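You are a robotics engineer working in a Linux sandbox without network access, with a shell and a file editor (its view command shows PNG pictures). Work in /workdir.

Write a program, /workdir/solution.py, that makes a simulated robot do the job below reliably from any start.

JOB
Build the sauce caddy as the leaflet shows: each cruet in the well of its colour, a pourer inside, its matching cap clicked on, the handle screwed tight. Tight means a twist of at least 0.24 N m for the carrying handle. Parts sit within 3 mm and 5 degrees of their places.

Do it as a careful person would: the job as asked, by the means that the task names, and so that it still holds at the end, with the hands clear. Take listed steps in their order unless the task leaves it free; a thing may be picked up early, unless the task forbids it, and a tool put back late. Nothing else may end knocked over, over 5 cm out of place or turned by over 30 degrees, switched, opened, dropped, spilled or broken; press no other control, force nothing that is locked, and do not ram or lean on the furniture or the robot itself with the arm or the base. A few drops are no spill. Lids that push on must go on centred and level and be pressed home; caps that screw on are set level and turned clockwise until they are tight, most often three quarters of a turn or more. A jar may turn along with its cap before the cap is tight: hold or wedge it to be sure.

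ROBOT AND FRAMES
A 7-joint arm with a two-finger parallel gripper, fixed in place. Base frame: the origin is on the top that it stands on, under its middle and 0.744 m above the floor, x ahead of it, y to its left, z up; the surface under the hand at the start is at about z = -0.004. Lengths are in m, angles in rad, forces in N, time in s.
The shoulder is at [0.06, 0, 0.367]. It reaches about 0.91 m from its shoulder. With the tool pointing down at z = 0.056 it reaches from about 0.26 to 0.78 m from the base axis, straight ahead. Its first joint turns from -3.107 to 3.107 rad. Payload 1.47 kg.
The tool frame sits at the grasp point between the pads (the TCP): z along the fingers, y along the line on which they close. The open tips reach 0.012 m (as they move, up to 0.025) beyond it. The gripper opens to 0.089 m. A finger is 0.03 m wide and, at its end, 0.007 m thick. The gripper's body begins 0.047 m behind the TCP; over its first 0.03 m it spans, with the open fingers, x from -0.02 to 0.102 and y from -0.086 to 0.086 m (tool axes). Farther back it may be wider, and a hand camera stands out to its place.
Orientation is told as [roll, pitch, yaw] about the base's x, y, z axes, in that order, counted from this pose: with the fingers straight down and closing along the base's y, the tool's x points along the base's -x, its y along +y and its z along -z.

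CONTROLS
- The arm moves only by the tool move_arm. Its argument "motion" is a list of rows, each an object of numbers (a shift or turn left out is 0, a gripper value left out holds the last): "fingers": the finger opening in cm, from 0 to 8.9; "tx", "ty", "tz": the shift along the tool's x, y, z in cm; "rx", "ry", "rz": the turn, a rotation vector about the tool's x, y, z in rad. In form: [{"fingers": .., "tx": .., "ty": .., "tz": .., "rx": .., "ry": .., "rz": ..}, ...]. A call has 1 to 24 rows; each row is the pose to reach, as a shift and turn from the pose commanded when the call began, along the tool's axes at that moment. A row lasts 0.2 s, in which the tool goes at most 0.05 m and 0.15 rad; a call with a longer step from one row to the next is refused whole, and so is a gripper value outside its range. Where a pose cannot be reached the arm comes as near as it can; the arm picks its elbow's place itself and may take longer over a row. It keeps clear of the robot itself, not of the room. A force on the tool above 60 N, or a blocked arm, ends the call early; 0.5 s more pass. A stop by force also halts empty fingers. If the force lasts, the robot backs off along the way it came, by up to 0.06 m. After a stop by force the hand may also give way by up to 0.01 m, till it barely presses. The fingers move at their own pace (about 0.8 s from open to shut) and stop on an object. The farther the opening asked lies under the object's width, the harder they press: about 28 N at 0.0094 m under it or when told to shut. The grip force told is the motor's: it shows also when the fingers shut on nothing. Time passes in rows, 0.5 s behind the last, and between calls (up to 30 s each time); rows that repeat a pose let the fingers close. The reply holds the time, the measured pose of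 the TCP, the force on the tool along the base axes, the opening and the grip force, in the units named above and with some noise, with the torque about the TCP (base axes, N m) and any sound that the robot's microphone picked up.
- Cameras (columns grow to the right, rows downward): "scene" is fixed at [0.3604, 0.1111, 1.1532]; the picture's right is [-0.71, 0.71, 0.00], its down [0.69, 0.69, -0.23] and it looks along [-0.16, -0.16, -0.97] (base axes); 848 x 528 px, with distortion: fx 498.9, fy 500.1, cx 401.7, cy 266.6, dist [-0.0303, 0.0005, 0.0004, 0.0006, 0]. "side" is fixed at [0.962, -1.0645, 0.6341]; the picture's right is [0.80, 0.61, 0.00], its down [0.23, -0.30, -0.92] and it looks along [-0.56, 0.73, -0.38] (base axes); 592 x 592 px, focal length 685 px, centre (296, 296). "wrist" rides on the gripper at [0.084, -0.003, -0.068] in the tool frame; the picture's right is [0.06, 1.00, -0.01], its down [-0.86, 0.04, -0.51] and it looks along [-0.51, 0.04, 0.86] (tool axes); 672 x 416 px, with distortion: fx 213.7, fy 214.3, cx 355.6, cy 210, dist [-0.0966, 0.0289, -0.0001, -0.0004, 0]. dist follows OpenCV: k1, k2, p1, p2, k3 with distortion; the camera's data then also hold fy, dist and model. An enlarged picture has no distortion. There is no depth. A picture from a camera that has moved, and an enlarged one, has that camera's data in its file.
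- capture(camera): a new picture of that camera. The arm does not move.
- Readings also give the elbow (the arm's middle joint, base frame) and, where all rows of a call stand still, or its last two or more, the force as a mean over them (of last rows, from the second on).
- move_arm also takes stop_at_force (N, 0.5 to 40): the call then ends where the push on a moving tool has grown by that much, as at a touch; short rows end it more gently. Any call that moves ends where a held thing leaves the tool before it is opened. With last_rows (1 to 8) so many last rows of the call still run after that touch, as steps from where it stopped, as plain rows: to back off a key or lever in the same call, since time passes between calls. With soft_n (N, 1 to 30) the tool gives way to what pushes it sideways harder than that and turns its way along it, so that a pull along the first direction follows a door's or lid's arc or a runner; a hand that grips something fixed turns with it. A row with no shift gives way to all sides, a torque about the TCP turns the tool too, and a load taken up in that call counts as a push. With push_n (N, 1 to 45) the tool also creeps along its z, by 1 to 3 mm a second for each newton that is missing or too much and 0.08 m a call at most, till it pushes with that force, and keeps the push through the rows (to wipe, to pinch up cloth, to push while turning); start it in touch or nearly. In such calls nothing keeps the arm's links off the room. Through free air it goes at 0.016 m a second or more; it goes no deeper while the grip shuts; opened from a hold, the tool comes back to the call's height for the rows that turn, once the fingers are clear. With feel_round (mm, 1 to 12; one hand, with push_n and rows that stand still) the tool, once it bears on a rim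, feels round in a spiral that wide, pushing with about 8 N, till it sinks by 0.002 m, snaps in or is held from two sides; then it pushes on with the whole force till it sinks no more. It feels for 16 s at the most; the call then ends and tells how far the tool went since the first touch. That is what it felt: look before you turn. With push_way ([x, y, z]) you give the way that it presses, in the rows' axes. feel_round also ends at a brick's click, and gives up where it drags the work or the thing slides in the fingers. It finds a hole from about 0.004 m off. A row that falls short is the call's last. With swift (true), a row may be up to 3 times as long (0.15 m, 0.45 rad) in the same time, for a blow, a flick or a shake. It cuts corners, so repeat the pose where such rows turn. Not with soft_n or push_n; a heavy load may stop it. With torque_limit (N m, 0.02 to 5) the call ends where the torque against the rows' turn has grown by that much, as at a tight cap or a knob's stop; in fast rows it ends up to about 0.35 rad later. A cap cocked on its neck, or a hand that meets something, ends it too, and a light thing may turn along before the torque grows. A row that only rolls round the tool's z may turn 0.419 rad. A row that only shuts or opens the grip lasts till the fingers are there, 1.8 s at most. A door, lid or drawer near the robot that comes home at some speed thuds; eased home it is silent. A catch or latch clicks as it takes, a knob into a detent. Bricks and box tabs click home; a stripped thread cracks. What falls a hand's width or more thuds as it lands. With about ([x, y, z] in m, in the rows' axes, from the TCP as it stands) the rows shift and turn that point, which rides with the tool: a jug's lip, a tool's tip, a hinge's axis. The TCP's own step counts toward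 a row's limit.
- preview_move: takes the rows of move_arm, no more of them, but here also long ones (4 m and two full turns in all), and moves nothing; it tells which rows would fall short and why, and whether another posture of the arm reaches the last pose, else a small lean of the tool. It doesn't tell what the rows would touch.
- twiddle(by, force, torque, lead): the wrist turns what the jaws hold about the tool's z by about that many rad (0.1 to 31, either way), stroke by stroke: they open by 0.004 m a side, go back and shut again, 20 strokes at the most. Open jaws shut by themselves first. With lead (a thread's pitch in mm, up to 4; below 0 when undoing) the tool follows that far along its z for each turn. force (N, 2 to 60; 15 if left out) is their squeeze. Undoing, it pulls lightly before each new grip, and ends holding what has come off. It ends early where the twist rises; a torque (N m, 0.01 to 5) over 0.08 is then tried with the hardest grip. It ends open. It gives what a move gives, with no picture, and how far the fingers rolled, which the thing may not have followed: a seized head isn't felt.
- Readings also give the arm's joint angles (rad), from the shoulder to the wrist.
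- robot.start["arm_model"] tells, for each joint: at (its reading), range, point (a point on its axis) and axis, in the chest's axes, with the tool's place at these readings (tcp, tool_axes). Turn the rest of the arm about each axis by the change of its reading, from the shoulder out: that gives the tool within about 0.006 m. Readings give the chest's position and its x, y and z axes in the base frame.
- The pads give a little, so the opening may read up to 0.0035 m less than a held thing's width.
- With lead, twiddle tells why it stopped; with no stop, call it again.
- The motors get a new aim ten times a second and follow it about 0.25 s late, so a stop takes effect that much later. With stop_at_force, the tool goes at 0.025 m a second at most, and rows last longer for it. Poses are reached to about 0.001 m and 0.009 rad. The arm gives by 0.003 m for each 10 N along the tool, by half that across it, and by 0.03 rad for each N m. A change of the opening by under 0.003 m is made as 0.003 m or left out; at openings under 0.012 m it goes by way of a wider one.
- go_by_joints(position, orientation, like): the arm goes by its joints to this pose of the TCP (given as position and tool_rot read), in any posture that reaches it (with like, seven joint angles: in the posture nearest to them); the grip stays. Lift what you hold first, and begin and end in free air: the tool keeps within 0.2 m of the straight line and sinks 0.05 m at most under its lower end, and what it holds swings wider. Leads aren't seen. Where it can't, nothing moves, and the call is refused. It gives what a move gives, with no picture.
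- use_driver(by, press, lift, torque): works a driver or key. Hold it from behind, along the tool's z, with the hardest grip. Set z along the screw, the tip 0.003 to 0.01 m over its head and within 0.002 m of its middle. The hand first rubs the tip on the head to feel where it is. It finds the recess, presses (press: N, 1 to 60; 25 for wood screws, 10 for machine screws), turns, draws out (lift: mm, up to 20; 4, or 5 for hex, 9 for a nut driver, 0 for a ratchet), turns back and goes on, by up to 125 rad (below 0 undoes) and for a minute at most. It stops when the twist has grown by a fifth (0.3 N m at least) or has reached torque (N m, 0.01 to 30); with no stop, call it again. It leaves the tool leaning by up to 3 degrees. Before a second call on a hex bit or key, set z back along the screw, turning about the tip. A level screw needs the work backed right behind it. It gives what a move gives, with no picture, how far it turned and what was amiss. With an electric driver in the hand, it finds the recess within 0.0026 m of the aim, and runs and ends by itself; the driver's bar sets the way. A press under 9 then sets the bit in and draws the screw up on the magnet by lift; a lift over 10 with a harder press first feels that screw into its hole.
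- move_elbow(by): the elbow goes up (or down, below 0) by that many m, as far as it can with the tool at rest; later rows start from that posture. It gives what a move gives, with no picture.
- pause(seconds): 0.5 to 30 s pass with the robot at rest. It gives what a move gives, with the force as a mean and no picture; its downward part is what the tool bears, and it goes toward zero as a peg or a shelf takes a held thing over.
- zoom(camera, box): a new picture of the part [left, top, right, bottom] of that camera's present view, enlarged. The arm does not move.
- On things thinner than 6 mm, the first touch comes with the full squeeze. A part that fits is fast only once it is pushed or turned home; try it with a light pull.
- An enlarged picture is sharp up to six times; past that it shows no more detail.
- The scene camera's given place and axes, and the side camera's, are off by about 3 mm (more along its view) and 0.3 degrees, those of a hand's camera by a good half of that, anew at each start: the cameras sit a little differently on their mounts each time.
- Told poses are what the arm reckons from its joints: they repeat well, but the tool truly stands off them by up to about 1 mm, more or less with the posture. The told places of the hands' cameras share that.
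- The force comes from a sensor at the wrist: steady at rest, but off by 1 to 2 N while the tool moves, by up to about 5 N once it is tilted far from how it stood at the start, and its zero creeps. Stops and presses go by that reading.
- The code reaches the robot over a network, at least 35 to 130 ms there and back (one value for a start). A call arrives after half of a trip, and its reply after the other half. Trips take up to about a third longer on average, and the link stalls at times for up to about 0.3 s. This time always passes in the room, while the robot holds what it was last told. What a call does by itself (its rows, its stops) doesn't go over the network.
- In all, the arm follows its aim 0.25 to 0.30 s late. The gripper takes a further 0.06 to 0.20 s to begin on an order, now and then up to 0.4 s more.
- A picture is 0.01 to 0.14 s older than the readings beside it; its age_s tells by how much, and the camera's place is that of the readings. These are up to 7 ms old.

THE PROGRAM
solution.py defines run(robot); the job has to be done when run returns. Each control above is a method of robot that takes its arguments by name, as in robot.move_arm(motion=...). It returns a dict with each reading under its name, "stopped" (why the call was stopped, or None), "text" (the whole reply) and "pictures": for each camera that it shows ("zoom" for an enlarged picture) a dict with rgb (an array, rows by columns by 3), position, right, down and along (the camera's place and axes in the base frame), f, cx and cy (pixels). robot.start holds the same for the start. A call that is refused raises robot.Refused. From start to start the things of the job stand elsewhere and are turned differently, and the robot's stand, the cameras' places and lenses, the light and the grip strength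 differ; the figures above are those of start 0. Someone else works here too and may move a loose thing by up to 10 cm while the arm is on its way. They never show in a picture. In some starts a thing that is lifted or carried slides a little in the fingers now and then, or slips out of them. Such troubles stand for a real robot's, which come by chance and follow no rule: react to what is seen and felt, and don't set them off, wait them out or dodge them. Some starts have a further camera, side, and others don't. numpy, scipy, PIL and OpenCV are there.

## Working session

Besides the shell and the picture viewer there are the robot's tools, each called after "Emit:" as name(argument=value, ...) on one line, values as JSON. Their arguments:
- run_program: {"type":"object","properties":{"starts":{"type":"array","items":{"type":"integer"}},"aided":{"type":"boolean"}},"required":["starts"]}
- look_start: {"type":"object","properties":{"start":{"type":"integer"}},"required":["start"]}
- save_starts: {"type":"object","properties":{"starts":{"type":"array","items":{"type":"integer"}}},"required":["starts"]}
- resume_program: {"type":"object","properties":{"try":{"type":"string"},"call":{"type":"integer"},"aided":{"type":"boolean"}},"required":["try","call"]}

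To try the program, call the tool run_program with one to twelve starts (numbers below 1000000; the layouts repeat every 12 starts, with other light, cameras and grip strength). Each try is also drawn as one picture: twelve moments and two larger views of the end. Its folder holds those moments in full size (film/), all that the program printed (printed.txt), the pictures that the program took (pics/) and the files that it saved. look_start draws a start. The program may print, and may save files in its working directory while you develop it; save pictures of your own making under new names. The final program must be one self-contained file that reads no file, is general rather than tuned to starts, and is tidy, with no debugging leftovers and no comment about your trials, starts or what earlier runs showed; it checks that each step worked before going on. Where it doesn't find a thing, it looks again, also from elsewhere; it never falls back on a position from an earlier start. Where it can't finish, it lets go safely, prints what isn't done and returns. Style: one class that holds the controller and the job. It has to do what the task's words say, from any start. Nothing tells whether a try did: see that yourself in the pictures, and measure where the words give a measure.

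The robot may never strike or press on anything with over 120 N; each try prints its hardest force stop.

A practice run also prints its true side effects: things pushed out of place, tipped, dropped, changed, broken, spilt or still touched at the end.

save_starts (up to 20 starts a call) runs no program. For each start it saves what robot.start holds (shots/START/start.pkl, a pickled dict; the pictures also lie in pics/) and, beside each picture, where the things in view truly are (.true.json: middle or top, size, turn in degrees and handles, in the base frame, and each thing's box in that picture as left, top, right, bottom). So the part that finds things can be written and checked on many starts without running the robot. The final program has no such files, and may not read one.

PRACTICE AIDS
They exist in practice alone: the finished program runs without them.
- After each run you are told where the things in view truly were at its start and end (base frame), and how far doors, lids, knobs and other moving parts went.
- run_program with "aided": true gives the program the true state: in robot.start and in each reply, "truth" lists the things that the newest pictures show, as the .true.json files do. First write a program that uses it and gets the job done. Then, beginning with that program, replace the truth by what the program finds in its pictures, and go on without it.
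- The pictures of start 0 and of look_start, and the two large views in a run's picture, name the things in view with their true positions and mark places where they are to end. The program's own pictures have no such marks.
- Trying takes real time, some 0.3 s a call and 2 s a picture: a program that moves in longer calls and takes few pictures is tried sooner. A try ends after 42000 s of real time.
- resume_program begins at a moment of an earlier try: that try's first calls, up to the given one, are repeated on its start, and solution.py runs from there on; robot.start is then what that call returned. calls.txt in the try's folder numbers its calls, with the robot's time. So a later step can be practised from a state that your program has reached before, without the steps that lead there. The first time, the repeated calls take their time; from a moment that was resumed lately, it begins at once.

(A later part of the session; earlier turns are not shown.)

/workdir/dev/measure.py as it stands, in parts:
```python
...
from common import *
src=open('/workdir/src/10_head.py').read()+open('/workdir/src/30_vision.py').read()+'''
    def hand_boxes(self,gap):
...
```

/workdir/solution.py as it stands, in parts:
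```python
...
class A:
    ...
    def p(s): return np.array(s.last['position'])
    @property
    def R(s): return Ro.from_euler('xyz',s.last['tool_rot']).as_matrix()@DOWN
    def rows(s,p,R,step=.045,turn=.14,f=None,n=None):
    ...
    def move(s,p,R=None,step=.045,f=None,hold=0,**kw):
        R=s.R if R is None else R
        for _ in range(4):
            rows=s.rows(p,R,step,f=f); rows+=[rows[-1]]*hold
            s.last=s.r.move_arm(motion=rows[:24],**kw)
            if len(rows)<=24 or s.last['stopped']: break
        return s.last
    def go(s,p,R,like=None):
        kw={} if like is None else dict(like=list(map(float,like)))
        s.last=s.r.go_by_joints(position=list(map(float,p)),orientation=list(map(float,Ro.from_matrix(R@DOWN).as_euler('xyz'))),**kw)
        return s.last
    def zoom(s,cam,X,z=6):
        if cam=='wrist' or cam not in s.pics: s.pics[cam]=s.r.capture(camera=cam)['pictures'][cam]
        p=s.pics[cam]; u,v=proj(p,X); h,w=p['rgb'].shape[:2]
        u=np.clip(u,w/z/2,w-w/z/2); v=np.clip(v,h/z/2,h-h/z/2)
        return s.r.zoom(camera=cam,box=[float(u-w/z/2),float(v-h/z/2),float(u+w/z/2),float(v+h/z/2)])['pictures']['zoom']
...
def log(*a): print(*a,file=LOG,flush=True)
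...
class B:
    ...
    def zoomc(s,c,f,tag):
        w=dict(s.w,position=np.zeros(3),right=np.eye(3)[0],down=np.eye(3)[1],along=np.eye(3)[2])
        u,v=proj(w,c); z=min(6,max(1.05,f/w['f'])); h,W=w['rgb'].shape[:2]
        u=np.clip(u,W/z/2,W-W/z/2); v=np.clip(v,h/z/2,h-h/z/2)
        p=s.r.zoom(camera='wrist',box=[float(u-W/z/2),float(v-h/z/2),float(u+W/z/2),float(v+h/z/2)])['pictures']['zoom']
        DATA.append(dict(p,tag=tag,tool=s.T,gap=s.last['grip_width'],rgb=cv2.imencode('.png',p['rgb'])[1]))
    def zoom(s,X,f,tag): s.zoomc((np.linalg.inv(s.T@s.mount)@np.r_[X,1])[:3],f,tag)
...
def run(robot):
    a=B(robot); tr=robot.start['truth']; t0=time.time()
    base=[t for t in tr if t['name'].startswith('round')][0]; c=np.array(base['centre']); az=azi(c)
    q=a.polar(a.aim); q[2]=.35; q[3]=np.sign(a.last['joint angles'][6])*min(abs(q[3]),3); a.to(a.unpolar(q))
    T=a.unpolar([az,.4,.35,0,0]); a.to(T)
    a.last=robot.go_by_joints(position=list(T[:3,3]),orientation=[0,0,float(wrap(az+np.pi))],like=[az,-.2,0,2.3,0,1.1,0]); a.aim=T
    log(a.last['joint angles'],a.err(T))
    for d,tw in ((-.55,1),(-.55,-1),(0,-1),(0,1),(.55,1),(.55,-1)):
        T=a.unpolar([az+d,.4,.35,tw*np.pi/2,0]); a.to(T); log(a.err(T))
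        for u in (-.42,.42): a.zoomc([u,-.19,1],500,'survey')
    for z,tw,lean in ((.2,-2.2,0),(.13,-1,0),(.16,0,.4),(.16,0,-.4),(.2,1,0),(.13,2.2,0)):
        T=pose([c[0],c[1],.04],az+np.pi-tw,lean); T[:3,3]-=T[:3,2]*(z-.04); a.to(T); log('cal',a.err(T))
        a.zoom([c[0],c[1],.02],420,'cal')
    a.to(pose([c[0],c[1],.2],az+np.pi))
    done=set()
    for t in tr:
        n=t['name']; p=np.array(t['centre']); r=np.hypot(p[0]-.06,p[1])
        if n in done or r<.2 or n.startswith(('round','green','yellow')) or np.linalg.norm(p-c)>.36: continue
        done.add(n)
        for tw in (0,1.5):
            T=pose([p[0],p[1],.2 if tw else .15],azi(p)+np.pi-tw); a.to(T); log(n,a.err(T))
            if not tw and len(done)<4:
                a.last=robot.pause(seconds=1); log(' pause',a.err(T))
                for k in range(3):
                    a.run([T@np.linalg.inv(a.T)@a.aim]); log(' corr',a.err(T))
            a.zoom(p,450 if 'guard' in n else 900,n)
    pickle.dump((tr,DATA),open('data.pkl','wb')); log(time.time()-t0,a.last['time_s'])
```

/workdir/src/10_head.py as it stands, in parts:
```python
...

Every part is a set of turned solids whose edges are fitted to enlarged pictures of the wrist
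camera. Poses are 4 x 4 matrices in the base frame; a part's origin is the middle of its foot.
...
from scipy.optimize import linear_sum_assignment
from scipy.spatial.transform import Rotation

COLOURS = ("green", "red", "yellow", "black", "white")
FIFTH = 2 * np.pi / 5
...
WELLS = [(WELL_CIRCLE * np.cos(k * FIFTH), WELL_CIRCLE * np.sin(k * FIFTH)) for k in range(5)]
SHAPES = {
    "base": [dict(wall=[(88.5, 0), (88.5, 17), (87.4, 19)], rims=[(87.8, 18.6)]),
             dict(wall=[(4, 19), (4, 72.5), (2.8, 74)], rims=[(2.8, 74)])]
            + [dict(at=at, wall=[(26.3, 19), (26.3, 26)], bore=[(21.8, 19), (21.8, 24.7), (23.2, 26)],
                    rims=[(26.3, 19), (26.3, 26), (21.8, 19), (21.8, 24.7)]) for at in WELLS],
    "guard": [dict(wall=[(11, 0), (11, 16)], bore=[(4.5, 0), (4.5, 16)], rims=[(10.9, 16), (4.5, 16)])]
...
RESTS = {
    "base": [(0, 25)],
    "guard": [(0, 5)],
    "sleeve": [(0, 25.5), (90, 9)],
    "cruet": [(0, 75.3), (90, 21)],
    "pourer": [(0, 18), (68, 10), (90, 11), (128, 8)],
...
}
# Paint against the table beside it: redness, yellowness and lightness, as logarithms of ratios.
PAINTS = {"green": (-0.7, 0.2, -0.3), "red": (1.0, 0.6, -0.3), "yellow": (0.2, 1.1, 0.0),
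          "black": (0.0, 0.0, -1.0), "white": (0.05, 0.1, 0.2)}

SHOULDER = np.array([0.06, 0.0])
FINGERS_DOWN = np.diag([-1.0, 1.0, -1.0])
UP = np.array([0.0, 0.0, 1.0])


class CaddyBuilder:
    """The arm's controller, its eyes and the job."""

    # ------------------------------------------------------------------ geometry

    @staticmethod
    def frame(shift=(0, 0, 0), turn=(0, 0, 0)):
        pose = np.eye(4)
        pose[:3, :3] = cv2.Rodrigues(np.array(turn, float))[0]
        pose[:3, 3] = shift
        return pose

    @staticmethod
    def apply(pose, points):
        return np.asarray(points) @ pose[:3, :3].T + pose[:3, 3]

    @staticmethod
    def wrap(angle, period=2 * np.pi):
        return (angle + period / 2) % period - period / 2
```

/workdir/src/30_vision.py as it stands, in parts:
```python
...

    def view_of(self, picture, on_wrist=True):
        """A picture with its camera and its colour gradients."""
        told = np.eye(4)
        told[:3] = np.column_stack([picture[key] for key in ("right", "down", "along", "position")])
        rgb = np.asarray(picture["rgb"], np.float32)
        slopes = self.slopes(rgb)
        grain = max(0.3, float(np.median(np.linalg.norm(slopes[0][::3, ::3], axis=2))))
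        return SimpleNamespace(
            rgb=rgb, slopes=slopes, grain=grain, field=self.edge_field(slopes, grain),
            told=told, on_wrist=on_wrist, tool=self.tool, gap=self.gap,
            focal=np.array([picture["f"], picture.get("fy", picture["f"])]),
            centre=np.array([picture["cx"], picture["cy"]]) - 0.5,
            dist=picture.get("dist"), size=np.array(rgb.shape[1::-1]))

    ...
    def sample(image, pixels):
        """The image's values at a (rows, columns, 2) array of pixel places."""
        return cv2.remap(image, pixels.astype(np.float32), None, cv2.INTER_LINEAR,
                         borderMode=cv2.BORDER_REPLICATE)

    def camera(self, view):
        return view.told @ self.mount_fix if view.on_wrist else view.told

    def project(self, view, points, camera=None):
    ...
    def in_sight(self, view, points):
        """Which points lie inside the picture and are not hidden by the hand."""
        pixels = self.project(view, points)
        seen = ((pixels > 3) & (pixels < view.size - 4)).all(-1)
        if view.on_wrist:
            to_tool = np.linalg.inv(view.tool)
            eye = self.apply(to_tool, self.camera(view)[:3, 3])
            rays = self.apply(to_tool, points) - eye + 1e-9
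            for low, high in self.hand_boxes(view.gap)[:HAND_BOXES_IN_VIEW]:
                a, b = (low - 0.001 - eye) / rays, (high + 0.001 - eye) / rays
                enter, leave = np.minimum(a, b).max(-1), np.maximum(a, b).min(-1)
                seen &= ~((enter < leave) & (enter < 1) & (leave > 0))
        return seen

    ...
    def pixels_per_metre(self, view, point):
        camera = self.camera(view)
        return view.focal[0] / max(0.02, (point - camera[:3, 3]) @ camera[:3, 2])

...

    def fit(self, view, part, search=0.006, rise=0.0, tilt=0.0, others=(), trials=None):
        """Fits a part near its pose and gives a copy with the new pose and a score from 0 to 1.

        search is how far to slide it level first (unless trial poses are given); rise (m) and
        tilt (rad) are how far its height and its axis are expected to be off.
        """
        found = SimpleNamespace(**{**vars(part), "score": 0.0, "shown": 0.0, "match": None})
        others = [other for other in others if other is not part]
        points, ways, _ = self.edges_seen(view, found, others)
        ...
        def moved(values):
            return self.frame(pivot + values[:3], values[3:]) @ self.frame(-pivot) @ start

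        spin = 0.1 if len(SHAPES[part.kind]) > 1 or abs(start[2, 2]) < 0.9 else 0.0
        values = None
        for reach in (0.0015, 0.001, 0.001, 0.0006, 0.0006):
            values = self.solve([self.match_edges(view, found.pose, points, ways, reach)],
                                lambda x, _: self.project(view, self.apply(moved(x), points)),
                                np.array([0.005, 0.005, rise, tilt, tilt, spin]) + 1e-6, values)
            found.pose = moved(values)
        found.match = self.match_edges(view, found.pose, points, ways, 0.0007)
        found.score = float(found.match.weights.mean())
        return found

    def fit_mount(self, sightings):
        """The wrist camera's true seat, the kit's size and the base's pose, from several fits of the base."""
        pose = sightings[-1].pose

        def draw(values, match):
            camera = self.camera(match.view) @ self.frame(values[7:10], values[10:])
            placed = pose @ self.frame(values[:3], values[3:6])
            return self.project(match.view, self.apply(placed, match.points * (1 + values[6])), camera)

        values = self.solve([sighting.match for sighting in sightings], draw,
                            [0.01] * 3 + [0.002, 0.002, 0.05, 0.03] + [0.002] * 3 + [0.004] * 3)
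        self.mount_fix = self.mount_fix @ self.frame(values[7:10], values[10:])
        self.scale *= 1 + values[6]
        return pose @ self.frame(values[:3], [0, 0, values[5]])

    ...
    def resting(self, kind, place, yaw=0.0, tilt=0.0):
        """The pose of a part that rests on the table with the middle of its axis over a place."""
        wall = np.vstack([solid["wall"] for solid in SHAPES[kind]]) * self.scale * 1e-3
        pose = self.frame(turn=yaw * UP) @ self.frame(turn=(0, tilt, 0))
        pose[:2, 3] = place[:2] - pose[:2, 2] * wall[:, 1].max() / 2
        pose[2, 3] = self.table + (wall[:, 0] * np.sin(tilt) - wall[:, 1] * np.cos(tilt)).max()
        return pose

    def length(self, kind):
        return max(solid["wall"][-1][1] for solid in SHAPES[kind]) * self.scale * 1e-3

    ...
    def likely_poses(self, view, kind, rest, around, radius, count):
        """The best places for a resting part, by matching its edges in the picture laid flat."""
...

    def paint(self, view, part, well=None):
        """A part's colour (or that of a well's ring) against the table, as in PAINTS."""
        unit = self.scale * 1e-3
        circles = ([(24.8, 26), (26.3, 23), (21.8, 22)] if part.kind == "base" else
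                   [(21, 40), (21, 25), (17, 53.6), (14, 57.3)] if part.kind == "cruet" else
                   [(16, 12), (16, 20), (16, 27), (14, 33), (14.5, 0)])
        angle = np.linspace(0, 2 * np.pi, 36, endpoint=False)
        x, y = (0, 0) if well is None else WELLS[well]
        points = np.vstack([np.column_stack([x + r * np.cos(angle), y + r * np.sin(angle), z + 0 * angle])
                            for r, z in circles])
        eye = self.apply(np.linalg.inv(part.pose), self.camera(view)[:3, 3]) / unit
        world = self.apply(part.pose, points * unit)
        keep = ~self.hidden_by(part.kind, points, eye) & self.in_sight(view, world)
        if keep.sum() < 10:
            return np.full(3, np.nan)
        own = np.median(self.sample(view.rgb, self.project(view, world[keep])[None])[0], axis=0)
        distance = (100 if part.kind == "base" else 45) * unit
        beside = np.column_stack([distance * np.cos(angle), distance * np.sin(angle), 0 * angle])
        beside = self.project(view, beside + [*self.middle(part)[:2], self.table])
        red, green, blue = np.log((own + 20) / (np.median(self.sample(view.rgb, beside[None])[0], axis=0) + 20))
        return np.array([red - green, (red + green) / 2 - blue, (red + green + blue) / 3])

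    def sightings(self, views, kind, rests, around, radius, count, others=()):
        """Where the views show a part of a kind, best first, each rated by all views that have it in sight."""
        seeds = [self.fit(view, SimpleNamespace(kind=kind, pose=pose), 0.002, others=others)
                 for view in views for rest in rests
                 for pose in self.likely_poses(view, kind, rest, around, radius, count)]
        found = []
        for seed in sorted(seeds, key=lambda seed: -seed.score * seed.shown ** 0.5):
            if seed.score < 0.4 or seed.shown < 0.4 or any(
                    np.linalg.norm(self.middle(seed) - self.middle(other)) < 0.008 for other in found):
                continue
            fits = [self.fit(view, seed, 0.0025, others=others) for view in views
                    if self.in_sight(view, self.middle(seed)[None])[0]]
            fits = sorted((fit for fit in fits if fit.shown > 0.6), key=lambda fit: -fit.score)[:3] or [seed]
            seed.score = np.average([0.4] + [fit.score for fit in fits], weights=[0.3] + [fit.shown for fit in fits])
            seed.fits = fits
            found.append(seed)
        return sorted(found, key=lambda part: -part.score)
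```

```bash
cd /workdir && python3 - <<'E'
import re
s=open('src/10_head.py').read()
a=s.index('# Paint against'); b=s.index('class CaddyBuilder')
s=s[:a]+'''# Paint against the table beside it: redness, yellowness and lightness, as logarithms of ratios.
PAINTS = {"green": (-0.4, 0.15, -0.45), "red": (0.65, 0.45, -0.45), "yellow": (0.17, 0.95, -0.15),
          "black": (0.0, 0.05, -0.75), "white": (0.0, 0.07, 0.25)}
# Heights in mm over a part's foot: where it is gripped (and how wide it is there) and how low the fingertips go.
# seat is the height of its foot in the finished caddy; from entry above that it can touch what it goes onto.
HANDLING = {
    "sleeve": SimpleNamespace(grip=17, width=18, tips=8, seat=19, entry=55),
    "cruet": SimpleNamespace(grip=38, width=42, tips=28, seat=19, entry=7),
    "guard": SimpleNamespace(grip=12, width=22, tips=6.5, seat=45, entry=29),
    "handle": SimpleNamespace(grip=76, width=32.5, tips=62, seat=61, entry=13),
    "pourer": SimpleNamespace(grip=14, width=22.8, tips=7, seat=85, entry=10),
    "cap": SimpleNamespace(grip=23, width=32, tips=14, seat=83, entry=25),
}
STEPS = ([("sleeve", None)] + [("cruet", colour) for colour in COLOURS] + [("guard", None), ("handle", None)]
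         + [("pourer", colour) for colour in COLOURS] + [("cap", colour) for colour in COLOURS])
PLAIN = 0.5  # the least score of a fit that is believed

SHOULDER = np.array([0.06, 0.0])
FINGERS_DOWN = np.diag([-1.0, 1.0, -1.0, 1.0])
UP = np.array([0.0, 0.0, 1.0])
LOOKOUT_HEIGHT = 0.35
WIDEST = 0.089
CORNERS = np.array([(x, y, z) for x in (0, 1) for y in (0, 1) for z in (0, 1)])


'''+s[b:]
s=s.replace('''    # ------------------------------------------------------------------ geometry
''','''    def __init__(self, robot):
        self.robot = robot
        self.parts, self.base, self.wells = [], None, {}
        self.held = self.grip = None
        self.read(robot.start)
        self.mount_fix, self.scale, self.table = np.eye(4), 1.0, -0.004
        self.first_view = self.view_of(robot.start["pictures"]["wrist"])
        self.overviews = []

    # ------------------------------------------------------------------ geometry
''')
open('src/10_head.py','w').write(s)

v=open('src/30_vision.py').read()
v=v.replace('def view_of(self, picture, on_wrist=True):','def view_of(self, picture):').replace('told=told, on_wrist=on_wrist, tool','told=told, tool')
v=v.replace('return view.told @ self.mount_fix if view.on_wrist else view.told','return view.told @ self.mount_fix')
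a=v.index('        if view.on_wrist:'); b=v.index('        return seen')
v=v[:a]+'''        to_tool = np.linalg.inv(view.tool)
        eye = self.apply(to_tool, self.camera(view)[:3, 3])
        rays = self.apply(to_tool, points) - eye + 1e-9
        for low, high in self.finger_boxes(view.gap):
            a, b = (low - 0.001 - eye) / rays, (high + 0.001 - eye) / rays
            enter, leave = np.minimum(a, b).max(-1), np.maximum(a, b).min(-1)
            seen &= ~((enter < leave) & (enter < 1) & (leave > 0))
'''+v[b:]
v=v.replace('''    @staticmethod
    def slopes(rgb):''','''    def look(self, point, span):
        """An enlarged picture of the wrist camera that is about span (m) high at the point."""
        whole = self.first_view
        point = self.apply(whole.tool @ np.linalg.inv(self.tool), point)
        power = np.clip(whole.size[1] / span / self.pixels_per_metre(whole, point), 1.05, 6)
        half = whole.size / power / 2
        middle = np.clip(self.project(whole, point), half, whole.size - half)
        reply = self.robot.zoom(camera="wrist", box=np.r_[middle - half, middle + half].tolist())
        return self.view_of(reply["pictures"]["zoom"])

    @staticmethod
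    def slopes(rgb):''')
open('src/30_vision.py','w').write(v)
E
cat > src/20_arm.py <<'E'
    @staticmethod
    def bearing(position):
        return np.arctan2(position[1] - SHOULDER[1], position[0] - SHOULDER[0])

    def tool_pose(self, position, twist, lean=0.0):
        """At twist 0 the camera is on the side away from the robot; a lean above 0 raises the camera."""
        yaw = self.bearing(position) + np.pi - twist
        return self.frame(position, yaw * UP) @ FINGERS_DOWN @ self.frame(turn=(0, lean, 0))

    def stance(self, pose):
        """A tool pose as x, y, z, twist and lean."""
        twist = self.wrap(self.bearing(pose[:3, 3]) + np.pi - np.arctan2(-pose[0, 1], pose[1, 1]))
        return np.array([*pose[:3, 3], twist, np.arctan2(pose[2, 0], -pose[2, 2])])

    def raised(self, pose, by):
        return self.frame(by * UP) @ pose

    def backed(self, pose, by):
        return pose @ self.frame(-by * UP)

    # ------------------------------------------------------------------ the arm

    def read(self, reply):
        self.reply, self.gap = reply, reply["grip_width"]
        turn = Rotation.from_euler("xyz", reply["tool_rot"]).as_rotvec()
        self.tool = self.frame(reply["position"], turn) @ FINGERS_DOWN
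        if self.held:
            self.held.pose = self.tool @ self.grip

    def rows(self, poses, opening=None):
        rows = []
        for step in np.linalg.inv(self.tool) @ np.array(poses):
            values = np.r_[100 * step[:3, 3], Rotation.from_matrix(step[:3, :3]).as_rotvec()]
            rows.append(dict(zip(("tx", "ty", "tz", "rx", "ry", "rz"), values.tolist())))
            if opening is not None:
                rows[-1]["fingers"] = round(100 * float(np.clip(opening, 0, WIDEST)), 3)
        return rows

    def follow(self, poses, opening=None, **options):
        """Moves through the poses, one a row, and tells whether the tool got to the last."""
        for first in range(0, len(poses), 24):
            batch = poses[first:first + 24]
            self.read(self.robot.move_arm(motion=self.rows(batch, opening), **options))
            if self.reply["stopped"] or np.linalg.norm((self.tool - batch[-1])[:3] * [0.1, 0.1, 0.1, 1]) > 0.007:
                return False
        return True

    def path(self, start, goal, step=0.045):
        """Poses a row apart between two stances, on a straight line that bends round the robot."""
        stances = np.linspace(start, goal, 200)
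        spokes = stances[:, :2] - SHOULDER
        radii = np.linalg.norm(spokes, axis=1, keepdims=True)
        stances[:, :2] = SHOULDER + spokes * np.maximum(1, min(radii[0, 0], radii[-1, 0], 0.3) / radii)
        steps = np.diff(stances, axis=0)
        turns = np.hypot(np.diff(self.bearing(stances.T)) - steps[:, 3], steps[:, 4])
        gone = np.r_[0, np.cumsum(np.maximum(np.linalg.norm(steps[:, :3], axis=1) / step, turns / 0.13))]
        marks = np.linspace(0, gone[-1], int(gone[-1]) + 2)[1:]
        stances = np.column_stack([np.interp(marks, gone, column) for column in stances.T])
        return [self.tool_pose(stance[:3], *stance[3:]) for stance in stances]

    def move(self, goal, step=0.045, opening=None, **options):
        return self.follow(self.path(self.stance(self.tool), self.stance(goal), step), opening, **options)

    def set_fingers(self, opening):
        self.follow([self.tool], opening)

    def route(self, start, goal):
        """Up, across and down, no higher than it takes to pass over what stands in the way."""
        start, goal = self.stance(start), self.stance(goal)
        points, boxes = self.obstacles(self.held), self.hand_boxes(self.gap if self.held else WIDEST)
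        if self.held:
            load = self.apply(np.linalg.inv(self.tool), self.surface(self.held))
            boxes = np.r_[boxes, [[load.min(0), load.max(0)]]]
        lowest = max(start[2], goal[2], self.table + 0.1 + boxes[:, 1, 2].max())
        for height in np.arange(lowest, max(lowest, 0.3) + 0.01, 0.02):
            begin, end = (np.r_[stance[:2], height, stance[3:]] for stance in (start, goal))
            if self.clearance(self.path(begin, end, 0.02), boxes, points).min() > 0.015:
                break
        return [self.path(start, begin), self.path(begin, end), self.path(end, goal)]

    def reachable(self, poses):
        keep = np.unique(np.linspace(0, len(poses) - 1, 24).round().astype(int))
        reply = self.robot.preview_move(motion=self.rows([poses[k] for k in keep]))
        return not re.search(r"would fall short: row", reply["text"])

    def travel(self, goal, opening=None):
        if abs(self.reply["joint angles"][2]) > 0.7:
            self.read(self.robot.move_elbow(by=0.2))
        for leg in self.route(self.tool, goal):
            if abs(leg[-1] - self.tool).max() > 0.01 and not self.move(leg[-1], opening=opening):
                return False
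        return True

    def get_ready(self):
        """Brings the hand ahead of the robot, high up, with the elbow up and the wrist untwisted."""
        start = self.stance(self.tool)
        start[3] = self.reply["joint angles"][6] + self.wrap(start[3] - self.reply["joint angles"][6])
        ahead = [0.33, 0.0, LOOKOUT_HEIGHT]
        self.follow(self.path(start, np.r_[start[:2], LOOKOUT_HEIGHT, start[3:]])
                    + self.path(np.r_[start[:2], LOOKOUT_HEIGHT, start[3:]], np.r_[ahead, 0, 0]), WIDEST)
        self.read(self.robot.go_by_joints(position=ahead, orientation=[0.0, 0.0, np.pi],
                                          like=[0.0, -0.3, 0.0, 2.4, 0.0, 1.1, 0.0]))

    # ------------------------------------------------------------------ room for the hand

    @staticmethod
    def tip_reach(gap):
        """How far the fingertips, which swing on links, reach beyond the tool's origin."""
        return np.sqrt(0.055 ** 2 - (gap / 2 - 0.0085) ** 2) - 0.03

    def finger_boxes(self, gap):
        """The two fingers and their tips, each as its low and high corner in the tool's frame."""
        tip = self.tip_reach(gap)
        one = np.array([[(-0.015, gap / 2, tip - 0.06), (0.015, gap / 2 + 0.013, tip - 0.011)],
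                        [(-0.015, gap / 2, tip - 0.011), (0.015, gap / 2 + 0.007, tip)]])
        return np.sort(np.r_[one, one * [1, -1, 1]], axis=1)

    def hand_boxes(self, gap):
        """The fingers, their links, the gripper's body, the camera and the wrist."""
        link = np.array([[(-0.018, gap / 2, -0.047), (0.018, gap / 2 + 0.032, self.tip_reach(gap) - 0.045)]])
        bulge = 0.054 + 0.36 * gap
        return np.r_[self.finger_boxes(gap), link, np.sort(link * [1, -1, 1], axis=1),
                     [[(-0.02, -bulge, -0.085), (0.02, bulge, -0.042)],
                      [(0.02, -0.032, -0.11), (0.112, 0.032, -0.044)],
                      [(-0.055, -0.05, -0.17), (0.07, 0.05, -0.072)],
                      [(-0.055, -0.055, -0.3), (0.055, 0.055, -0.17)]]]

    def surface(self, part):
        """Points spread over a part's outside."""
        points = []
        for solid in SHAPES[part.kind]:
            wall, (x, y) = np.array(solid["wall"]), solid.get("at", (0, 0))
            between = np.arange(wall[0, 1] + 8, wall[-1, 1], 10)
            for radius, height in [*wall, *zip(np.interp(between, wall[:, 1], wall[:, 0]), between)]:
                angle = np.linspace(0, 2 * np.pi, 6 + int(radius / 2), endpoint=False)
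                points.append(np.column_stack([x + radius * np.cos(angle), y + radius * np.sin(angle),
                                               np.full_like(angle, height)]))
        return self.apply(part.pose, np.vstack(points) * self.scale * 1e-3)

    def obstacles(self, but=None):
        return np.vstack([self.surface(part) for part in self.parts if part is not but])

    @staticmethod
    def clearance(poses, boxes, points):
        """For each tool pose, how far the boxes stay from the points (below 0: how deep they cut in)."""
        middles, halves = boxes.mean(1), (boxes[:, 1] - boxes[:, 0]) / 2
        low, high = boxes.min((0, 1)) - 0.04, boxes.max((0, 1)) + 0.04
        least = []
        for pose in poses:
            local = (points - pose[:3, 3]) @ pose[:3, :3]
            outside = abs(local[((local > low) & (local < high)).all(1), None] - middles) - halves
            distances = np.linalg.norm(np.maximum(outside, 0), axis=2) + np.minimum(outside.max(2), 0)
            least.append(distances.min(initial=0.04))
        return np.array(least)

    def doubt(self, poses, boxes):
        """For each tool pose, how far the hand goes where walls or foreign things might stand."""
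        corners = (boxes[4:, :1] + CORNERS * (boxes[4:, 1:] - boxes[4:, :1])).reshape(-1, 3)
        corners = corners @ np.swapaxes(poses[:, :3, :3], 1, 2) + poses[:, None, :3, 3]
        free = corners[..., 2] > 0.2
        for view in self.overviews:
            free |= self.in_sight(view, corners) & (self.sample(view.bare, self.project(view, corners)) > 0.5)
        beyond = (corners[..., :2] @ self.work_area[:, :2].T + self.work_area[:, 2]).max((1, 2))
        sunk = self.table + 0.008 - corners[..., 2].min(1)
        return 0.25 * (~free).sum(1) + 30 * np.maximum(beyond - 0.035, 0) + np.where(sunk > 0, np.inf, 0)

    def awkwardness(self, poses, opening, part, back):
        """What speaks against each tool pose at a part; back(pose, by) gives the way out of it."""
        poses, boxes, points = np.array(poses), self.hand_boxes(opening), self.obstacles(part)
        twist, lean = np.array([self.stance(pose)[3:] for pose in poses]).T
        wrist = np.linalg.norm(poses[:, :2, 3] - 0.25 * poses[:, :2, 2] - SHOULDER, axis=1)
        cost = (self.doubt(poses, boxes) + 3 * abs(lean) + 0.05 * abs(twist) + 2 * np.maximum(abs(twist) - 2.4, 0)
                + 40 * np.maximum(0.21 - wrist, 0) + 40 * np.maximum(wrist - 0.66, 0))
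        cost[abs(twist) > 2.9] = np.inf
        open_to_us = np.isfinite(cost)
        room = np.min([self.clearance([back(pose, by) for pose in poses[open_to_us]], boxes, points)
                       for by in (0, 0.03, 0.06)], axis=0)
        cost[open_to_us] += np.where(room < 0.001, np.inf, 5 * np.maximum(1 - room / 0.02, 0) ** 2)
        return cost

    def best_pose(self, poses, opening, part, back, hover, extra=0.0):
        """The least awkward of the tool poses that the arm can reach, coming from hover (m) away."""
        cost = self.awkwardness(poses, opening, part, back) + extra
        for _ in range(25):
            if not np.isfinite(cost.min()):
                break
            pose = poses[cost.argmin()]
            over = back(pose, hover)
            way = sum(self.route(self.tool, over), []) + self.path(self.stance(over), self.stance(pose), 0.02)
            if self.reachable(way):
                return pose
            cost += 1.5 * np.exp(-np.linalg.norm(np.array(poses) - pose, axis=(1, 2)) ** 2 / 0.2)
            cost[[other is pose for other in poses]] = np.inf
        return None

E
python3 - <<'E'
v=open('/workdir/src/30_vision.py').read()
a=v.index('        red, green, blue = np.log((own'); b=v.index('    def sightings')
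v=v[:a]+'''        return self.tint(own) - self.tint(np.median(self.sample(view.rgb, beside[None])[0], axis=0))

'''+v[b:]
v=v.replace('''    def paint(self, view, part, well=None):''','''    @staticmethod
    def tint(rgb):
        return np.log(rgb + 20) @ np.array([[1, 0.5, 1 / 3], [-1, 0.5, 1 / 3], [0, -1, 1 / 3]], np.float32)

    def paint(self, view, part, well=None):''')
open('/workdir/src/30_vision.py','w').write(v)
s=open('/workdir/src/10_head.py').read()
s=s.replace('from scipy.spatial.transform','from scipy.spatial import ConvexHull\nfrom scipy.spatial.transform')
open('/workdir/src/10_head.py','w').write(s)
E
cat > src/40_survey.py <<'E'
    # ------------------------------------------------------------------ taking stock

    def overview(self, position, twist):
        """Two pictures from high up that together cover the table on one side of the hand."""
        self.move(self.tool_pose([*position[:2], LOOKOUT_HEIGHT], twist), opening=WIDEST)
        camera = self.tool @ np.linalg.inv(self.first_view.tool) @ self.first_view.told
        return [self.look(self.apply(camera, (side, -0.19, 1)), 0.83) for side in (-0.42, 0.42)]

    def find_base(self, position):
        """Finds the base, and roughly the kit's size, by looking round from over a place."""
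        for twist in (0.0, 1.5, 2.9, -1.5):
            best = []
            for view in self.overview(position, twist):
                for self.scale in np.arange(0.88, 1.13, 0.04):
                    for pose in self.likely_poses(view, "base", RESTS["base"][0], position, 0.5, 1):
                        base = self.fit(view, SimpleNamespace(kind="base", pose=pose), 0.002, rise=0.01)
                        best.append((base.score * min(1, base.shown + 0.3), self.scale, base))
            merit, self.scale, base = max(best, key=lambda entry: entry[0], default=(0, 1.0, None))
            if merit > PLAIN:
                return base
        raise RuntimeError("the base was not found")

    def measure_base(self):
        """Views the base from all sides, which also tells the table's height and the camera's true seat."""
        position = self.tool[:3, 3]
        for _ in range(4):
            base = self.find_base(position)
            position, views = base.pose[:3, 3], []
            for distance, twist, lean in ((0.28, -1.2, 0), (0.16, -2.2, 0), (0.1, -1, 0), (0.13, 0, -0.4),
                                          (0.13, 1.2, 0.4), (0.1, 2.2, 0), (0.28, 1.5, 0)):
                self.move(self.backed(self.tool_pose(position + 0.045 * UP, twist, lean), distance))
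                views.append(self.look(position + 0.02 * UP, 0.22))
                seen = self.fit(views[-1], base, 0.012, rise=0.01, tilt=0.01)
                if seen.score < PLAIN:
                    break
            else:
                for search in (0.012, 0.004, 0.002):
                    fits = [self.fit(view, base, search, rise=0.01, tilt=0.01) for view in views]
                    base.pose = self.fit_mount(base.pose, fits)
                fits = [self.fit(view, base, 0.002) for view in views]
                if max(np.linalg.norm((fit.pose - base.pose)[:3, 3]) for fit in fits) < 0.0015:
                    paints = [np.nanmedian([self.paint(view, base, well) for view in views], axis=0)
                              for well in range(5)]
                    self.wells = dict(zip(self.name_colours(paints), WELLS))
                    self.base, self.parts, self.table = base, [base], base.pose[2, 3]
                    base.seat = np.eye(4)
                    return
        raise RuntimeError("the base could not be measured")

    @staticmethod
    def name_colours(paints):
        """Gives each of five paints another of the five colours."""
        misfit = ((np.nan_to_num(paints)[:, None] - [PAINTS[colour] for colour in COLOURS]) ** 2).sum(2)
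        return [COLOURS[k] for k in linear_sum_assignment(misfit)[1]]

    def overlap(self, one, other):
        """Whether two parts would take up the same piece of the table."""
        one, other = (cv2.convexHull(self.surface(part)[:, :2].astype(np.float32) * 1e3) for part in (one, other))
        return cv2.intersectConvexConvex(one, other)[0] > 0.2 * min(map(cv2.contourArea, (one, other)))

    def find_parts(self):
        """Finds all loose parts; while some are missing it looks from further places."""
        middle = self.bearing(self.base.pose[:3, 3])
        rounds = [[(-0.55, 0.4, 1.57), (-0.55, 0.4, -1.57), (0, 0.4, -1.57), (0, 0.4, 1.57),
                   (0.55, 0.4, 1.57), (0.55, 0.4, -1.57)],
                  [(0.8, 0.3, -2.4), (0.8, 0.3, 0), (0.8, 0.3, 2.4), (-0.8, 0.3, 2.4), (-0.8, 0.3, 0),
                   (-0.8, 0.3, -2.4)],
                  [(-0.4, 0.55, -1.57), (-0.4, 0.55, 1.57), (0.4, 0.55, 1.57), (0.4, 0.55, -1.57)]]
        for stations in rounds:
            for aside, radius, twist in stations:
                place = SHOULDER + radius * np.array([np.cos(middle + aside), np.sin(middle + aside)])
                self.overviews += self.overview(place, twist)
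            missing = self.sort_out(self.overviews)
            if not missing:
                break
        else:
            raise RuntimeError("not found: " + ", ".join(missing))
        for kind in ("cruet", "cap"):
            five = [part for part in self.parts if part.kind == kind]
            for part in five:
                part.paint = np.nanmedian([self.paint(fit.match.view, fit) for fit in part.fits], axis=0)
            for part, colour in zip(five, self.name_colours([part.paint for part in five])):
                part.colour = colour
        self.map_free_space()

    def sort_out(self, views):
        """Takes the best sightings that can all be true at once, and tells which kinds are still missing."""
        missing = [kind for kind, _ in STEPS]
        seen = [part for kind in HANDLING for part in self.sightings(
            views, kind, RESTS[kind][:1], self.base.pose[:3, 3], 0.7, missing.count(kind) + 2)]
        self.parts = [self.base]
        for part in sorted(seen, key=lambda part: -part.score - 0.1 * (part.kind in ("handle", "cruet"))):
            if part.kind in missing and part.score > PLAIN - 0.05 * (part.kind == "handle") and not any(
                    self.overlap(part, other) for other in self.parts):
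                part.colour = part.seat = None
                self.parts.append(part)
                missing.remove(part.kind)
        return missing

    def map_free_space(self):
        """Notes the area over which the kit lies and, in each overview, what looks like bare table."""
        self.work_area = ConvexHull(np.r_[self.obstacles()[:, :2], [SHOULDER]]).equations
        angle = np.linspace(0, 2 * np.pi, 12, endpoint=False)
        ring = np.column_stack([0.04 * np.cos(angle), 0.04 * np.sin(angle), 0 * angle])
        beside = np.vstack([ring + [*part.pose[:2, 3], self.table] for part in self.parts[1:]])
        tints = [self.tint(cv2.blur(view.rgb, (5, 5))) for view in self.overviews]
        samples = np.vstack([self.sample(tint, self.project(view, beside)[None])[0][self.in_sight(view, beside)]
                             for view, tint in zip(self.overviews, tints)])
        usual = np.median(samples, axis=0)
        spread = np.maximum(5 * np.median(abs(samples - usual), axis=0), [0.04, 0.06, 0.2])
        for view, tint in zip(self.overviews, tints):
            view.bare = cv2.blur((abs(tint - usual) < spread).all(2).astype(np.float32), (15, 15)) ** 3

E
python3 - <<'E'
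v=open('/workdir/src/30_vision.py').read()
v=v.replace('def fit_mount(self, sightings):','def fit_mount(self, pose, sightings):').replace('''        pose = sightings[-1].pose

''','\n')
open('/workdir/src/30_vision.py','w').write(v)
E
cat > src/50_job.py <<'E'
    # ------------------------------------------------------------------ picking up

    def span(self, kind):
        return {"base": 0.22, "guard": 0.2, "handle": 0.14, "cruet": 0.12}.get(kind, 0.085)

    def refit(self, part, search):
        """Looks at a part where it should be, takes over its pose and tells whether it was there."""
        seen = self.fit(self.look(self.middle(part), self.span(part.kind)), part, search, others=self.parts)
        if seen.score > PLAIN:
            part.pose = seen.pose
        return seen.score > PLAIN

    def search(self, part):
        """Looks for a part that is not where it was, from ever more sides."""
        around = self.middle(part)
        others = [other for other in self.parts if other is not part]
        twist = self.stance(self.tool)[3]
        views = []
        for turn in (0, 1.5, 3, -1.5):
            self.travel(self.tool_pose([*self.tool[:2, 3], 0.26], np.clip(self.wrap(twist + turn), -2.8, 2.8)), WIDEST)
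            views.append(self.look(around, 0.3))
            for seen in self.sightings(views, part.kind, RESTS[part.kind], around, 0.16, 6, others):
                if seen.score > PLAIN and not any(self.overlap(seen, other) for other in others):
                    part.pose = seen.pose
                    return
        raise RuntimeError(f"a {part.kind} was lost")

    def grips(self, part):
        """Tool poses in which the fingers can close on a part as it rests."""
        spec, unit = HANDLING[part.kind], self.scale * 1e-3
        point = self.apply(part.pose, spec.grip * unit * UP)
        if part.pose[2, 2] > 0.9:
            lowest = part.pose[2, 3] + spec.tips * unit
            leans = (0,) if part.kind == "guard" else (0, 0.2, -0.2, 0.4, -0.4, 0.6)
            ways = [(twist, lean) for twist in np.arange(-2.85, 2.9, 0.15) for lean in leans]
        else:
            lowest = self.table + 0.003
            twist = self.wrap(self.bearing(point) + np.pi - np.arctan2(part.pose[1, 2], part.pose[0, 2]))
            ways = [(twist, -0.35), (self.wrap(twist + np.pi), 0.8)]
        return [self.backed(self.tool_pose(point, twist, lean), self.tip_reach(spec.width * unit)
                            - (point[2] - lowest - 0.015 * abs(np.sin(lean))) / np.cos(lean))
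                for twist, lean in ways]

    def pick(self, part):
        """Takes a part off the table and tells whether it is in the hand."""
        width = HANDLING[part.kind].width * self.scale * 1e-3
        opening = width + 0.018
        pose = self.best_pose(self.grips(part), opening, part, self.backed, 0.1)
        if pose is None:
            raise RuntimeError(f"a {part.kind} is out of reach")
        grip = np.linalg.inv(pose) @ part.pose
        clear = self.tip_reach(opening) - self.apply(np.linalg.inv(pose), self.surface(part))[:, 2].min()
        if not self.travel(self.backed(pose, 0.1), opening):
            return False
        for search, distance in ((0.012, clear + 0.015), (0.004, 0)):
            if not self.refit(part, search):
                self.search(part)
                return False
            goal = self.backed(part.pose @ np.linalg.inv(grip), distance)
            if not self.move(goal, 0.02 if distance else 0.01, opening):
                self.move(self.backed(goal, 0.1))
                return False
        self.set_fingers(width - 0.01)
        if abs(self.gap + 0.001 - width) > 0.005:
            self.set_fingers(opening)
            self.move(self.backed(self.tool, 0.1))
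            return False
        self.held, self.grip = part, np.linalg.inv(self.tool) @ part.pose
        self.grip[1, 3] = 0
        self.move(self.backed(self.tool, 0.1), 0.03)
        return self.check_grip(self.look(self.middle(part), self.span(part.kind)))

    def check_grip(self, view):
        """Measures how the part sits between the fingers, where it may have slid or swung."""
        part = self.held
        pad = self.apply(self.grip, HANDLING[part.kind].grip * self.scale * 1e-3 * UP)
        trials = np.array([self.raised(self.tool, -slide) @ self.frame(pad, (0, swing, 0)) @ self.frame(-pad) @ self.grip
                           for slide in np.arange(-0.002, 0.016, 0.0007) for swing in np.arange(-0.3, 0.31, 0.03)])
        seen = self.fit(view, part, 0.002, rise=0.002, tilt=0.03, trials=trials, level=0.0005)
        if seen.score > PLAIN:
            part.pose, self.grip = seen.pose, np.linalg.inv(self.tool) @ seen.pose
        return seen.score > PLAIN

    # ------------------------------------------------------------------ putting in

    def seat_of(self, kind, colour):
        """Where a part belongs, in the frame of the caddy's base."""
        return self.frame(np.array([*self.wells.get(colour, (0, 0)), HANDLING[kind].seat]) * self.scale * 1e-3)

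    def holding_at(self, foot, twist):
        """The tool pose that has the held part upright with its foot at a point."""
        pose = self.tool_pose(foot, twist, np.arctan2(self.grip[0, 2], -self.grip[2, 2]))
        return self.frame(foot - (pose @ self.grip)[:3, 3]) @ pose

    def check_base(self):
        """Measures again where the caddy stands, with all that is on it."""
        if not self.refit(self.base, 0.012):
            self.search(self.base)
            return False
        for part in self.parts:
            if part.seat is not None:
                part.pose = self.base.pose @ part.seat
        return True

    def guard_skew(self, pose):
        turn = self.base.pose[:3, :3].T @ (pose @ self.grip)[:3, :3]
        return self.wrap(np.arctan2(turn[1, 0], turn[0, 0]), FIFTH)

    def let_go(self, spare=0.012):
        self.held = None
        self.set_fingers(self.gap + spare)

    def insert(self, part, colour):
        spec, unit = HANDLING[part.kind], self.scale * 1e-3
        seat = self.seat_of(part.kind, colour)
        foot = (self.base.pose @ seat)[:3, 3]
        twists = np.arange(-2.85, 2.9, 0.15)
        if part.kind == "guard":
            twists = self.guard_skew(self.holding_at(foot, 0)) + FIFTH * np.arange(-2, 3)
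        hover = max(spec.entry * unit + 0.03, self.table + 0.1 * self.scale + 0.02 - foot[2])
        pose = self.best_pose([self.holding_at(foot, twist) for twist in twists], self.gap + 0.012, part, self.raised,
                              hover, 0.05 * abs(twists - self.stance(self.tool)[3]))
        if pose is None:
            raise RuntimeError("no room")
        twist = self.stance(self.frame(foot - pose[:3, 3]) @ pose)[3]
        self.travel(self.raised(pose, hover))
        if not self.check_base():
            return self.insert(part, colour)
        foot = (self.base.pose @ seat)[:3, 3]
        if part.kind == "guard":
            twist += self.guard_skew(self.holding_at(foot, twist))
        view = self.look((self.middle(part) + foot) / 2 if spec.seat > 80 else self.middle(part), self.span(part.kind))
        self.check_grip(view)
        if spec.seat > 80:
            cruet = next(other for other in self.parts if other.kind == "cruet" and other.colour == colour)
            seen = self.fit(view, cruet, 0.003, others=self.parts)
            if seen.score > PLAIN:
                foot[:2] = seen.pose[:2, 3]
        pose = self.holding_at(foot, twist)
        self.move(self.raised(pose, self.tool[2, 3] - pose[2, 3] - 0.01))
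        self.move(self.raised(pose, spec.entry * unit + 0.004), 0.02)
        self.move(self.raised(pose, -0.004), 0.003, stop_at_force=5)
        short = part.pose[2, 3] - foot[2]
        self.log("SHORT", part.kind, short, self.reply["contact_force"])
        if part.kind == "cap":
            self.follow([self.tool] * 8, push_n=20)
            self.log("PUSH", part.pose[2, 3] - foot[2], self.reply["text"])
        if part.kind == "handle":
            self.look(foot, 0.1)
            for k in range(3):
                self.read(self.robot.twiddle(by=12, lead=2, torque=0.3))
                self.log("TW", part.pose[2, 3] - foot[2], self.reply["text"])
                if self.reply["stopped"]:
                    break
        self.let_go()
        part.seat = seat
        part.pose = self.frame(foot - (self.base.pose @ seat)[:3, 3]) @ self.base.pose @ seat
        self.move(self.raised(self.tool, 0.06), 0.02)
        self.fit(self.look(self.middle(part), self.span(part.kind)), part, 0.002, rise=0.005, tilt=0.03, level=0.0007,
                 others=self.parts, trials=np.array([self.raised(part.pose, by) for by in np.arange(-0.008, 0.02, 0.0007)]))
        if part.kind == "cap":
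            top = foot + self.length("cap") * UP
            self.move(self.tool_pose(top + (self.tip_reach(0) + 0.015) * UP, twist), opening=0.0)
            self.set_fingers(0.0)
            self.move(self.tool_pose(top + (self.tip_reach(0) - 0.008) * UP, twist), 0.003, stop_at_force=4)
            self.log("TOUCH", self.tool[2, 3] - self.tip_reach(0) - top[2], self.reply["contact_force"])
            self.follow([self.tool] * 12, push_n=45)
            self.log("PUSH", self.tool[2, 3] - self.tip_reach(0) - top[2], self.reply["text"])
            self.move(self.raised(self.tool, 0.06), 0.02, opening=0.05)
            self.fit(self.look(self.middle(part), self.span(part.kind)), part, 0.002, rise=0.005, tilt=0.03, level=0.0007,
                     others=self.parts, trials=np.array([self.raised(part.pose, by) for by in np.arange(-0.008, 0.02, 0.0007)]))

    def stand_up(self, part):
        """Sets the held part down upright on a free piece of the table."""
        points = self.obstacles(part)[:, :2]
        spots = [np.r_[spot, self.table] for spot in self.vacated
                 if np.linalg.norm(points - spot, axis=1).min() > 0.045]
        options = [(spot, twist) for spot in spots for twist in np.arange(-2.8, 2.9, 0.2)]
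        extra = np.array([30 * max(0.27 - np.linalg.norm(spot[:2] - SHOULDER), 0) for spot, _ in options])
        pose = self.best_pose([self.holding_at(*option) for option in options], self.gap + 0.03, part, self.raised, 0.08, extra)
        if pose is None:
            raise RuntimeError("no room to stand")
        foot = (pose @ self.grip)[:3, 3]
        twist = self.stance(self.frame(foot - pose[:3, 3]) @ pose)[3]
        self.travel(self.raised(pose, 0.08))
        self.check_grip(self.look(self.middle(part), self.span(part.kind)))
        pose = self.holding_at(foot, twist)
        self.move(self.raised(pose, 0.008), 0.02)
        self.move(self.raised(pose, -0.006), 0.002, stop_at_force=4)
        self.let_go(0.03)
        part.pose = self.resting(part.kind, part.pose[:3, 3])
        self.move(self.raised(self.backed(self.tool, 0.04), 0.05), 0.02)

    def install(self, kind, colour):
        loose = [part for part in self.parts if part.kind == kind and part.seat is None
                 and part.colour in (None, colour)]
        part = loose[0]
        for _ in range(6):
            place = self.middle(part)[:2]
            if not self.pick(part):
                if self.held:
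                    raise RuntimeError("unsure grip")
                continue
            self.vacated.append(place)
            if self.grip[2, 2] > -0.8:
                self.stand_up(part)
                continue
            self.insert(part, colour)
            return
        raise RuntimeError(f"the {kind} could not be put in")

    def build(self):
        self.vacated = []
        self.get_ready()
        self.measure_base()
        self.find_parts()
        for kind, colour in STEPS:
            self.install(kind, colour)
        self.move(self.raised(self.tool, 0.08))


def run(robot):
    CaddyBuilder(robot).build()
E
python3 - <<'E'
v=open('/workdir/src/30_vision.py').read()
v=v.replace('others=(), trials=None):','others=(), trials=None, level=0.005):').replace('np.array([0.005, 0.005, rise,','np.array([level, level, rise,')
open('/workdir/src/30_vision.py','w').write(v)
E
cat > dev/trace.py <<'E'


# ---- dev tracing
import time as _time, pickle as _pickle, traceback as _tb
_LOG=open('log.txt','w'); _D=[0]; _N=[0,0]; _VIEWS=[]
def _f(x):
    if isinstance(x,SimpleNamespace):
        if hasattr(x,'kind'): return '%s/%s@%s'%(x.kind,getattr(x,'colour',''),np.round(x.pose[:3,3]*1e3,1).tolist())+('' if x.pose[2,2]>.999 else ' ax%s'%np.round(x.pose[:3,2],2).tolist())
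        return 'view%s'%getattr(x,'n','')
    if isinstance(x,np.ndarray) and x.shape==(4,4): return 'P%s'%np.round(_B[0].stance(x),3).tolist()
    if isinstance(x,(np.ndarray,float,np.floating)): return str(np.round(x,4).tolist()) if np.size(x)<8 else 'arr'
    if isinstance(x,(list,tuple)): return '[%d]'%len(x) if len(x)>7 else '['+' '.join(map(_f,x))+']'
    if callable(x): return x.__name__
    return str(x).replace('\n',' | ')
def _log(*a): print('%6.1f #%d '%(_B[0].reply['time_s'],_N[0])+' '*_D[0]+' '.join(map(_f,a)),file=_LOG,flush=True)
CaddyBuilder.log=lambda s,*a:_log(*a)
_B=[None]
def _wrap(name,enter):
    fn=getattr(CaddyBuilder,name,None)
    if fn is None: return
    def g(s,*a,**k):
        if enter: _log('>',name,*a)
        _D[0]+=1
        try: r=fn(s,*a,**k)
        finally: _D[0]-=1
        if r is not None or not enter: _log('<',name,r)
        return r
    setattr(CaddyBuilder,name,g)
for _n in 'install pick insert search stand_up set_down find_base measure_base find_parts screw tighten press_home recover take_out nudge give_up feel_in'.split(): _wrap(_n,True)
for _n in 'best_pose sort_out check_base check_grip is_seated height_over_seat final_check'.split(): _wrap(_n,False)
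_Q=[0]
def _quiet(name):
    fn=getattr(CaddyBuilder,name)
    def g(s,*a,**k):
        _Q[0]+=1
        try: r=fn(s,*a,**k)
        finally: _Q[0]-=1
        if name=='sightings': _log('sightings',a[1],' '.join('%.2f%s%s'%(p.score,np.round(s.middle(p)[:2]*1e3).astype(int).tolist(),'' if p.pose[2,2]>.9 else 't%d'%np.degrees(np.arccos(p.pose[2,2]))) for p in r[:8]))
        return r
    setattr(CaddyBuilder,name,g)
_quiet('sightings'); _quiet('find_base')
_fit=CaddyBuilder.fit
def _fit2(s,view,part,*a,**k):
    r=_fit(s,view,part,*a,**k)
    if not _Q[0]:
        _log('fit',view,part.kind,'held' if part is s.held else '','%.2f shown %.2f'%(r.score,r.shown),'d',np.round((r.pose-part.pose)[:3,3]*1e3,1),'rot',np.round(cv2.Rodrigues(r.pose[:3,:3]@part.pose[:3,:3].T)[0].ravel(),3))
        _VIEWS[view.n]['fits'].append((part.kind,part.pose.copy(),r.pose.copy(),r.score))
    return r
CaddyBuilder.fit=_fit2
_vo=CaddyBuilder.view_of
def _vo2(s,p):
    _B[0]=s; v=_vo(s,p); v.n=len(_VIEWS)
    _VIEWS.append(dict(p,rgb=cv2.imencode('.jpg',p['rgb'],[1,97,cv2.IMWRITE_JPEG_SAMPLING_FACTOR,cv2.IMWRITE_JPEG_SAMPLING_FACTOR_444])[1],tool=s.tool,gap=s.gap,call=_N[0],fits=[],fix=s.mount_fix,scale=s.scale,table=s.table,parts=[(q.kind,getattr(q,'colour',None),q.pose.copy(),q is s.held,getattr(q,'seat',None)) for q in s.parts]))
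    return v
CaddyBuilder.view_of=_vo2
_KEYS={'stopped','text','time_s','position','tool_rot','contact_force','moment','grip_width','finger_force','joint angles','elbow','chest position','chest axes','pictures','truth'}
class _Robot:
    def __init__(s,r): s.r=r; s.start=r.start; s.Refused=r.Refused; s.seen={}
    def __getattr__(s,name):
        def g(**k):
            _N[0]+=1
            r=getattr(s.r,name)(**k)
            opts={a:b for a,b in k.items() if a not in('motion','box','camera')}
            extra=[l for l in r['text'].split('\n') if l.split(':')[0] not in _KEYS]
            if name=='preview_move':
                if 'fall short: row' in r['text']: _log('preview',r['text'][r['text'].find('('):][:130])
            elif name!='zoom':
                b=_B[0]; T=b.frame(r['position'],Rotation.from_euler('xyz',r['tool_rot']).as_rotvec())@FINGERS_DOWN
                _log('.',name if name!='move_arm' else 'm%d'%len(k['motion']),opts or '',T,'g%.1f'%(r['grip_width']*1e3),'F',np.round(r['contact_force'],1),'Mz %.2f q3 %.1f'%(r['moment'][2],r['joint angles'][2]),'STOP '+r['stopped'] if r['stopped'] else '',' | '.join(extra)[:400])
            return r
        return g
_run=run
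def run(robot):
    t=_time.time(); c=_time.process_time()
    try: _run(_Robot(robot))
    except Exception: _log('CRASH',_tb.format_exc()); print(_tb.format_exc()[-300:])
    _log('END real %.0f cpu %.0f'%(_time.time()-t,_time.process_time()-c))
    _pickle.dump(_VIEWS,open('views.pkl','wb'))
E
cat > dev/build.sh <<'E'
#!/bin/bash
# build.sh [final]
cd /workdir
python3 - "$1" <<'P'
import sys,glob
s='\n'.join(open(f).read().rstrip('\n')+'\n' for f in sorted(glob.glob('src/*.py')))
open('dev/clean.py','w').write(s)
if sys.argv[1]!='final': s+=open('dev/trace.py').read()
if sys.argv[1] not in('','final'): s+=open(sys.argv[1]).read()
open('solution.py','w').write(s); compile(s,'solution.py','exec'); print(len(s.split('\n')),'lines')
P
E
chmod +x dev/build.sh; dev/build.sh; df -h /workdir | tail -1; du -sh runs
```

```text
1073 lines
/dev/vda        252G  2.0G   80G   3% /
320M	runs
```

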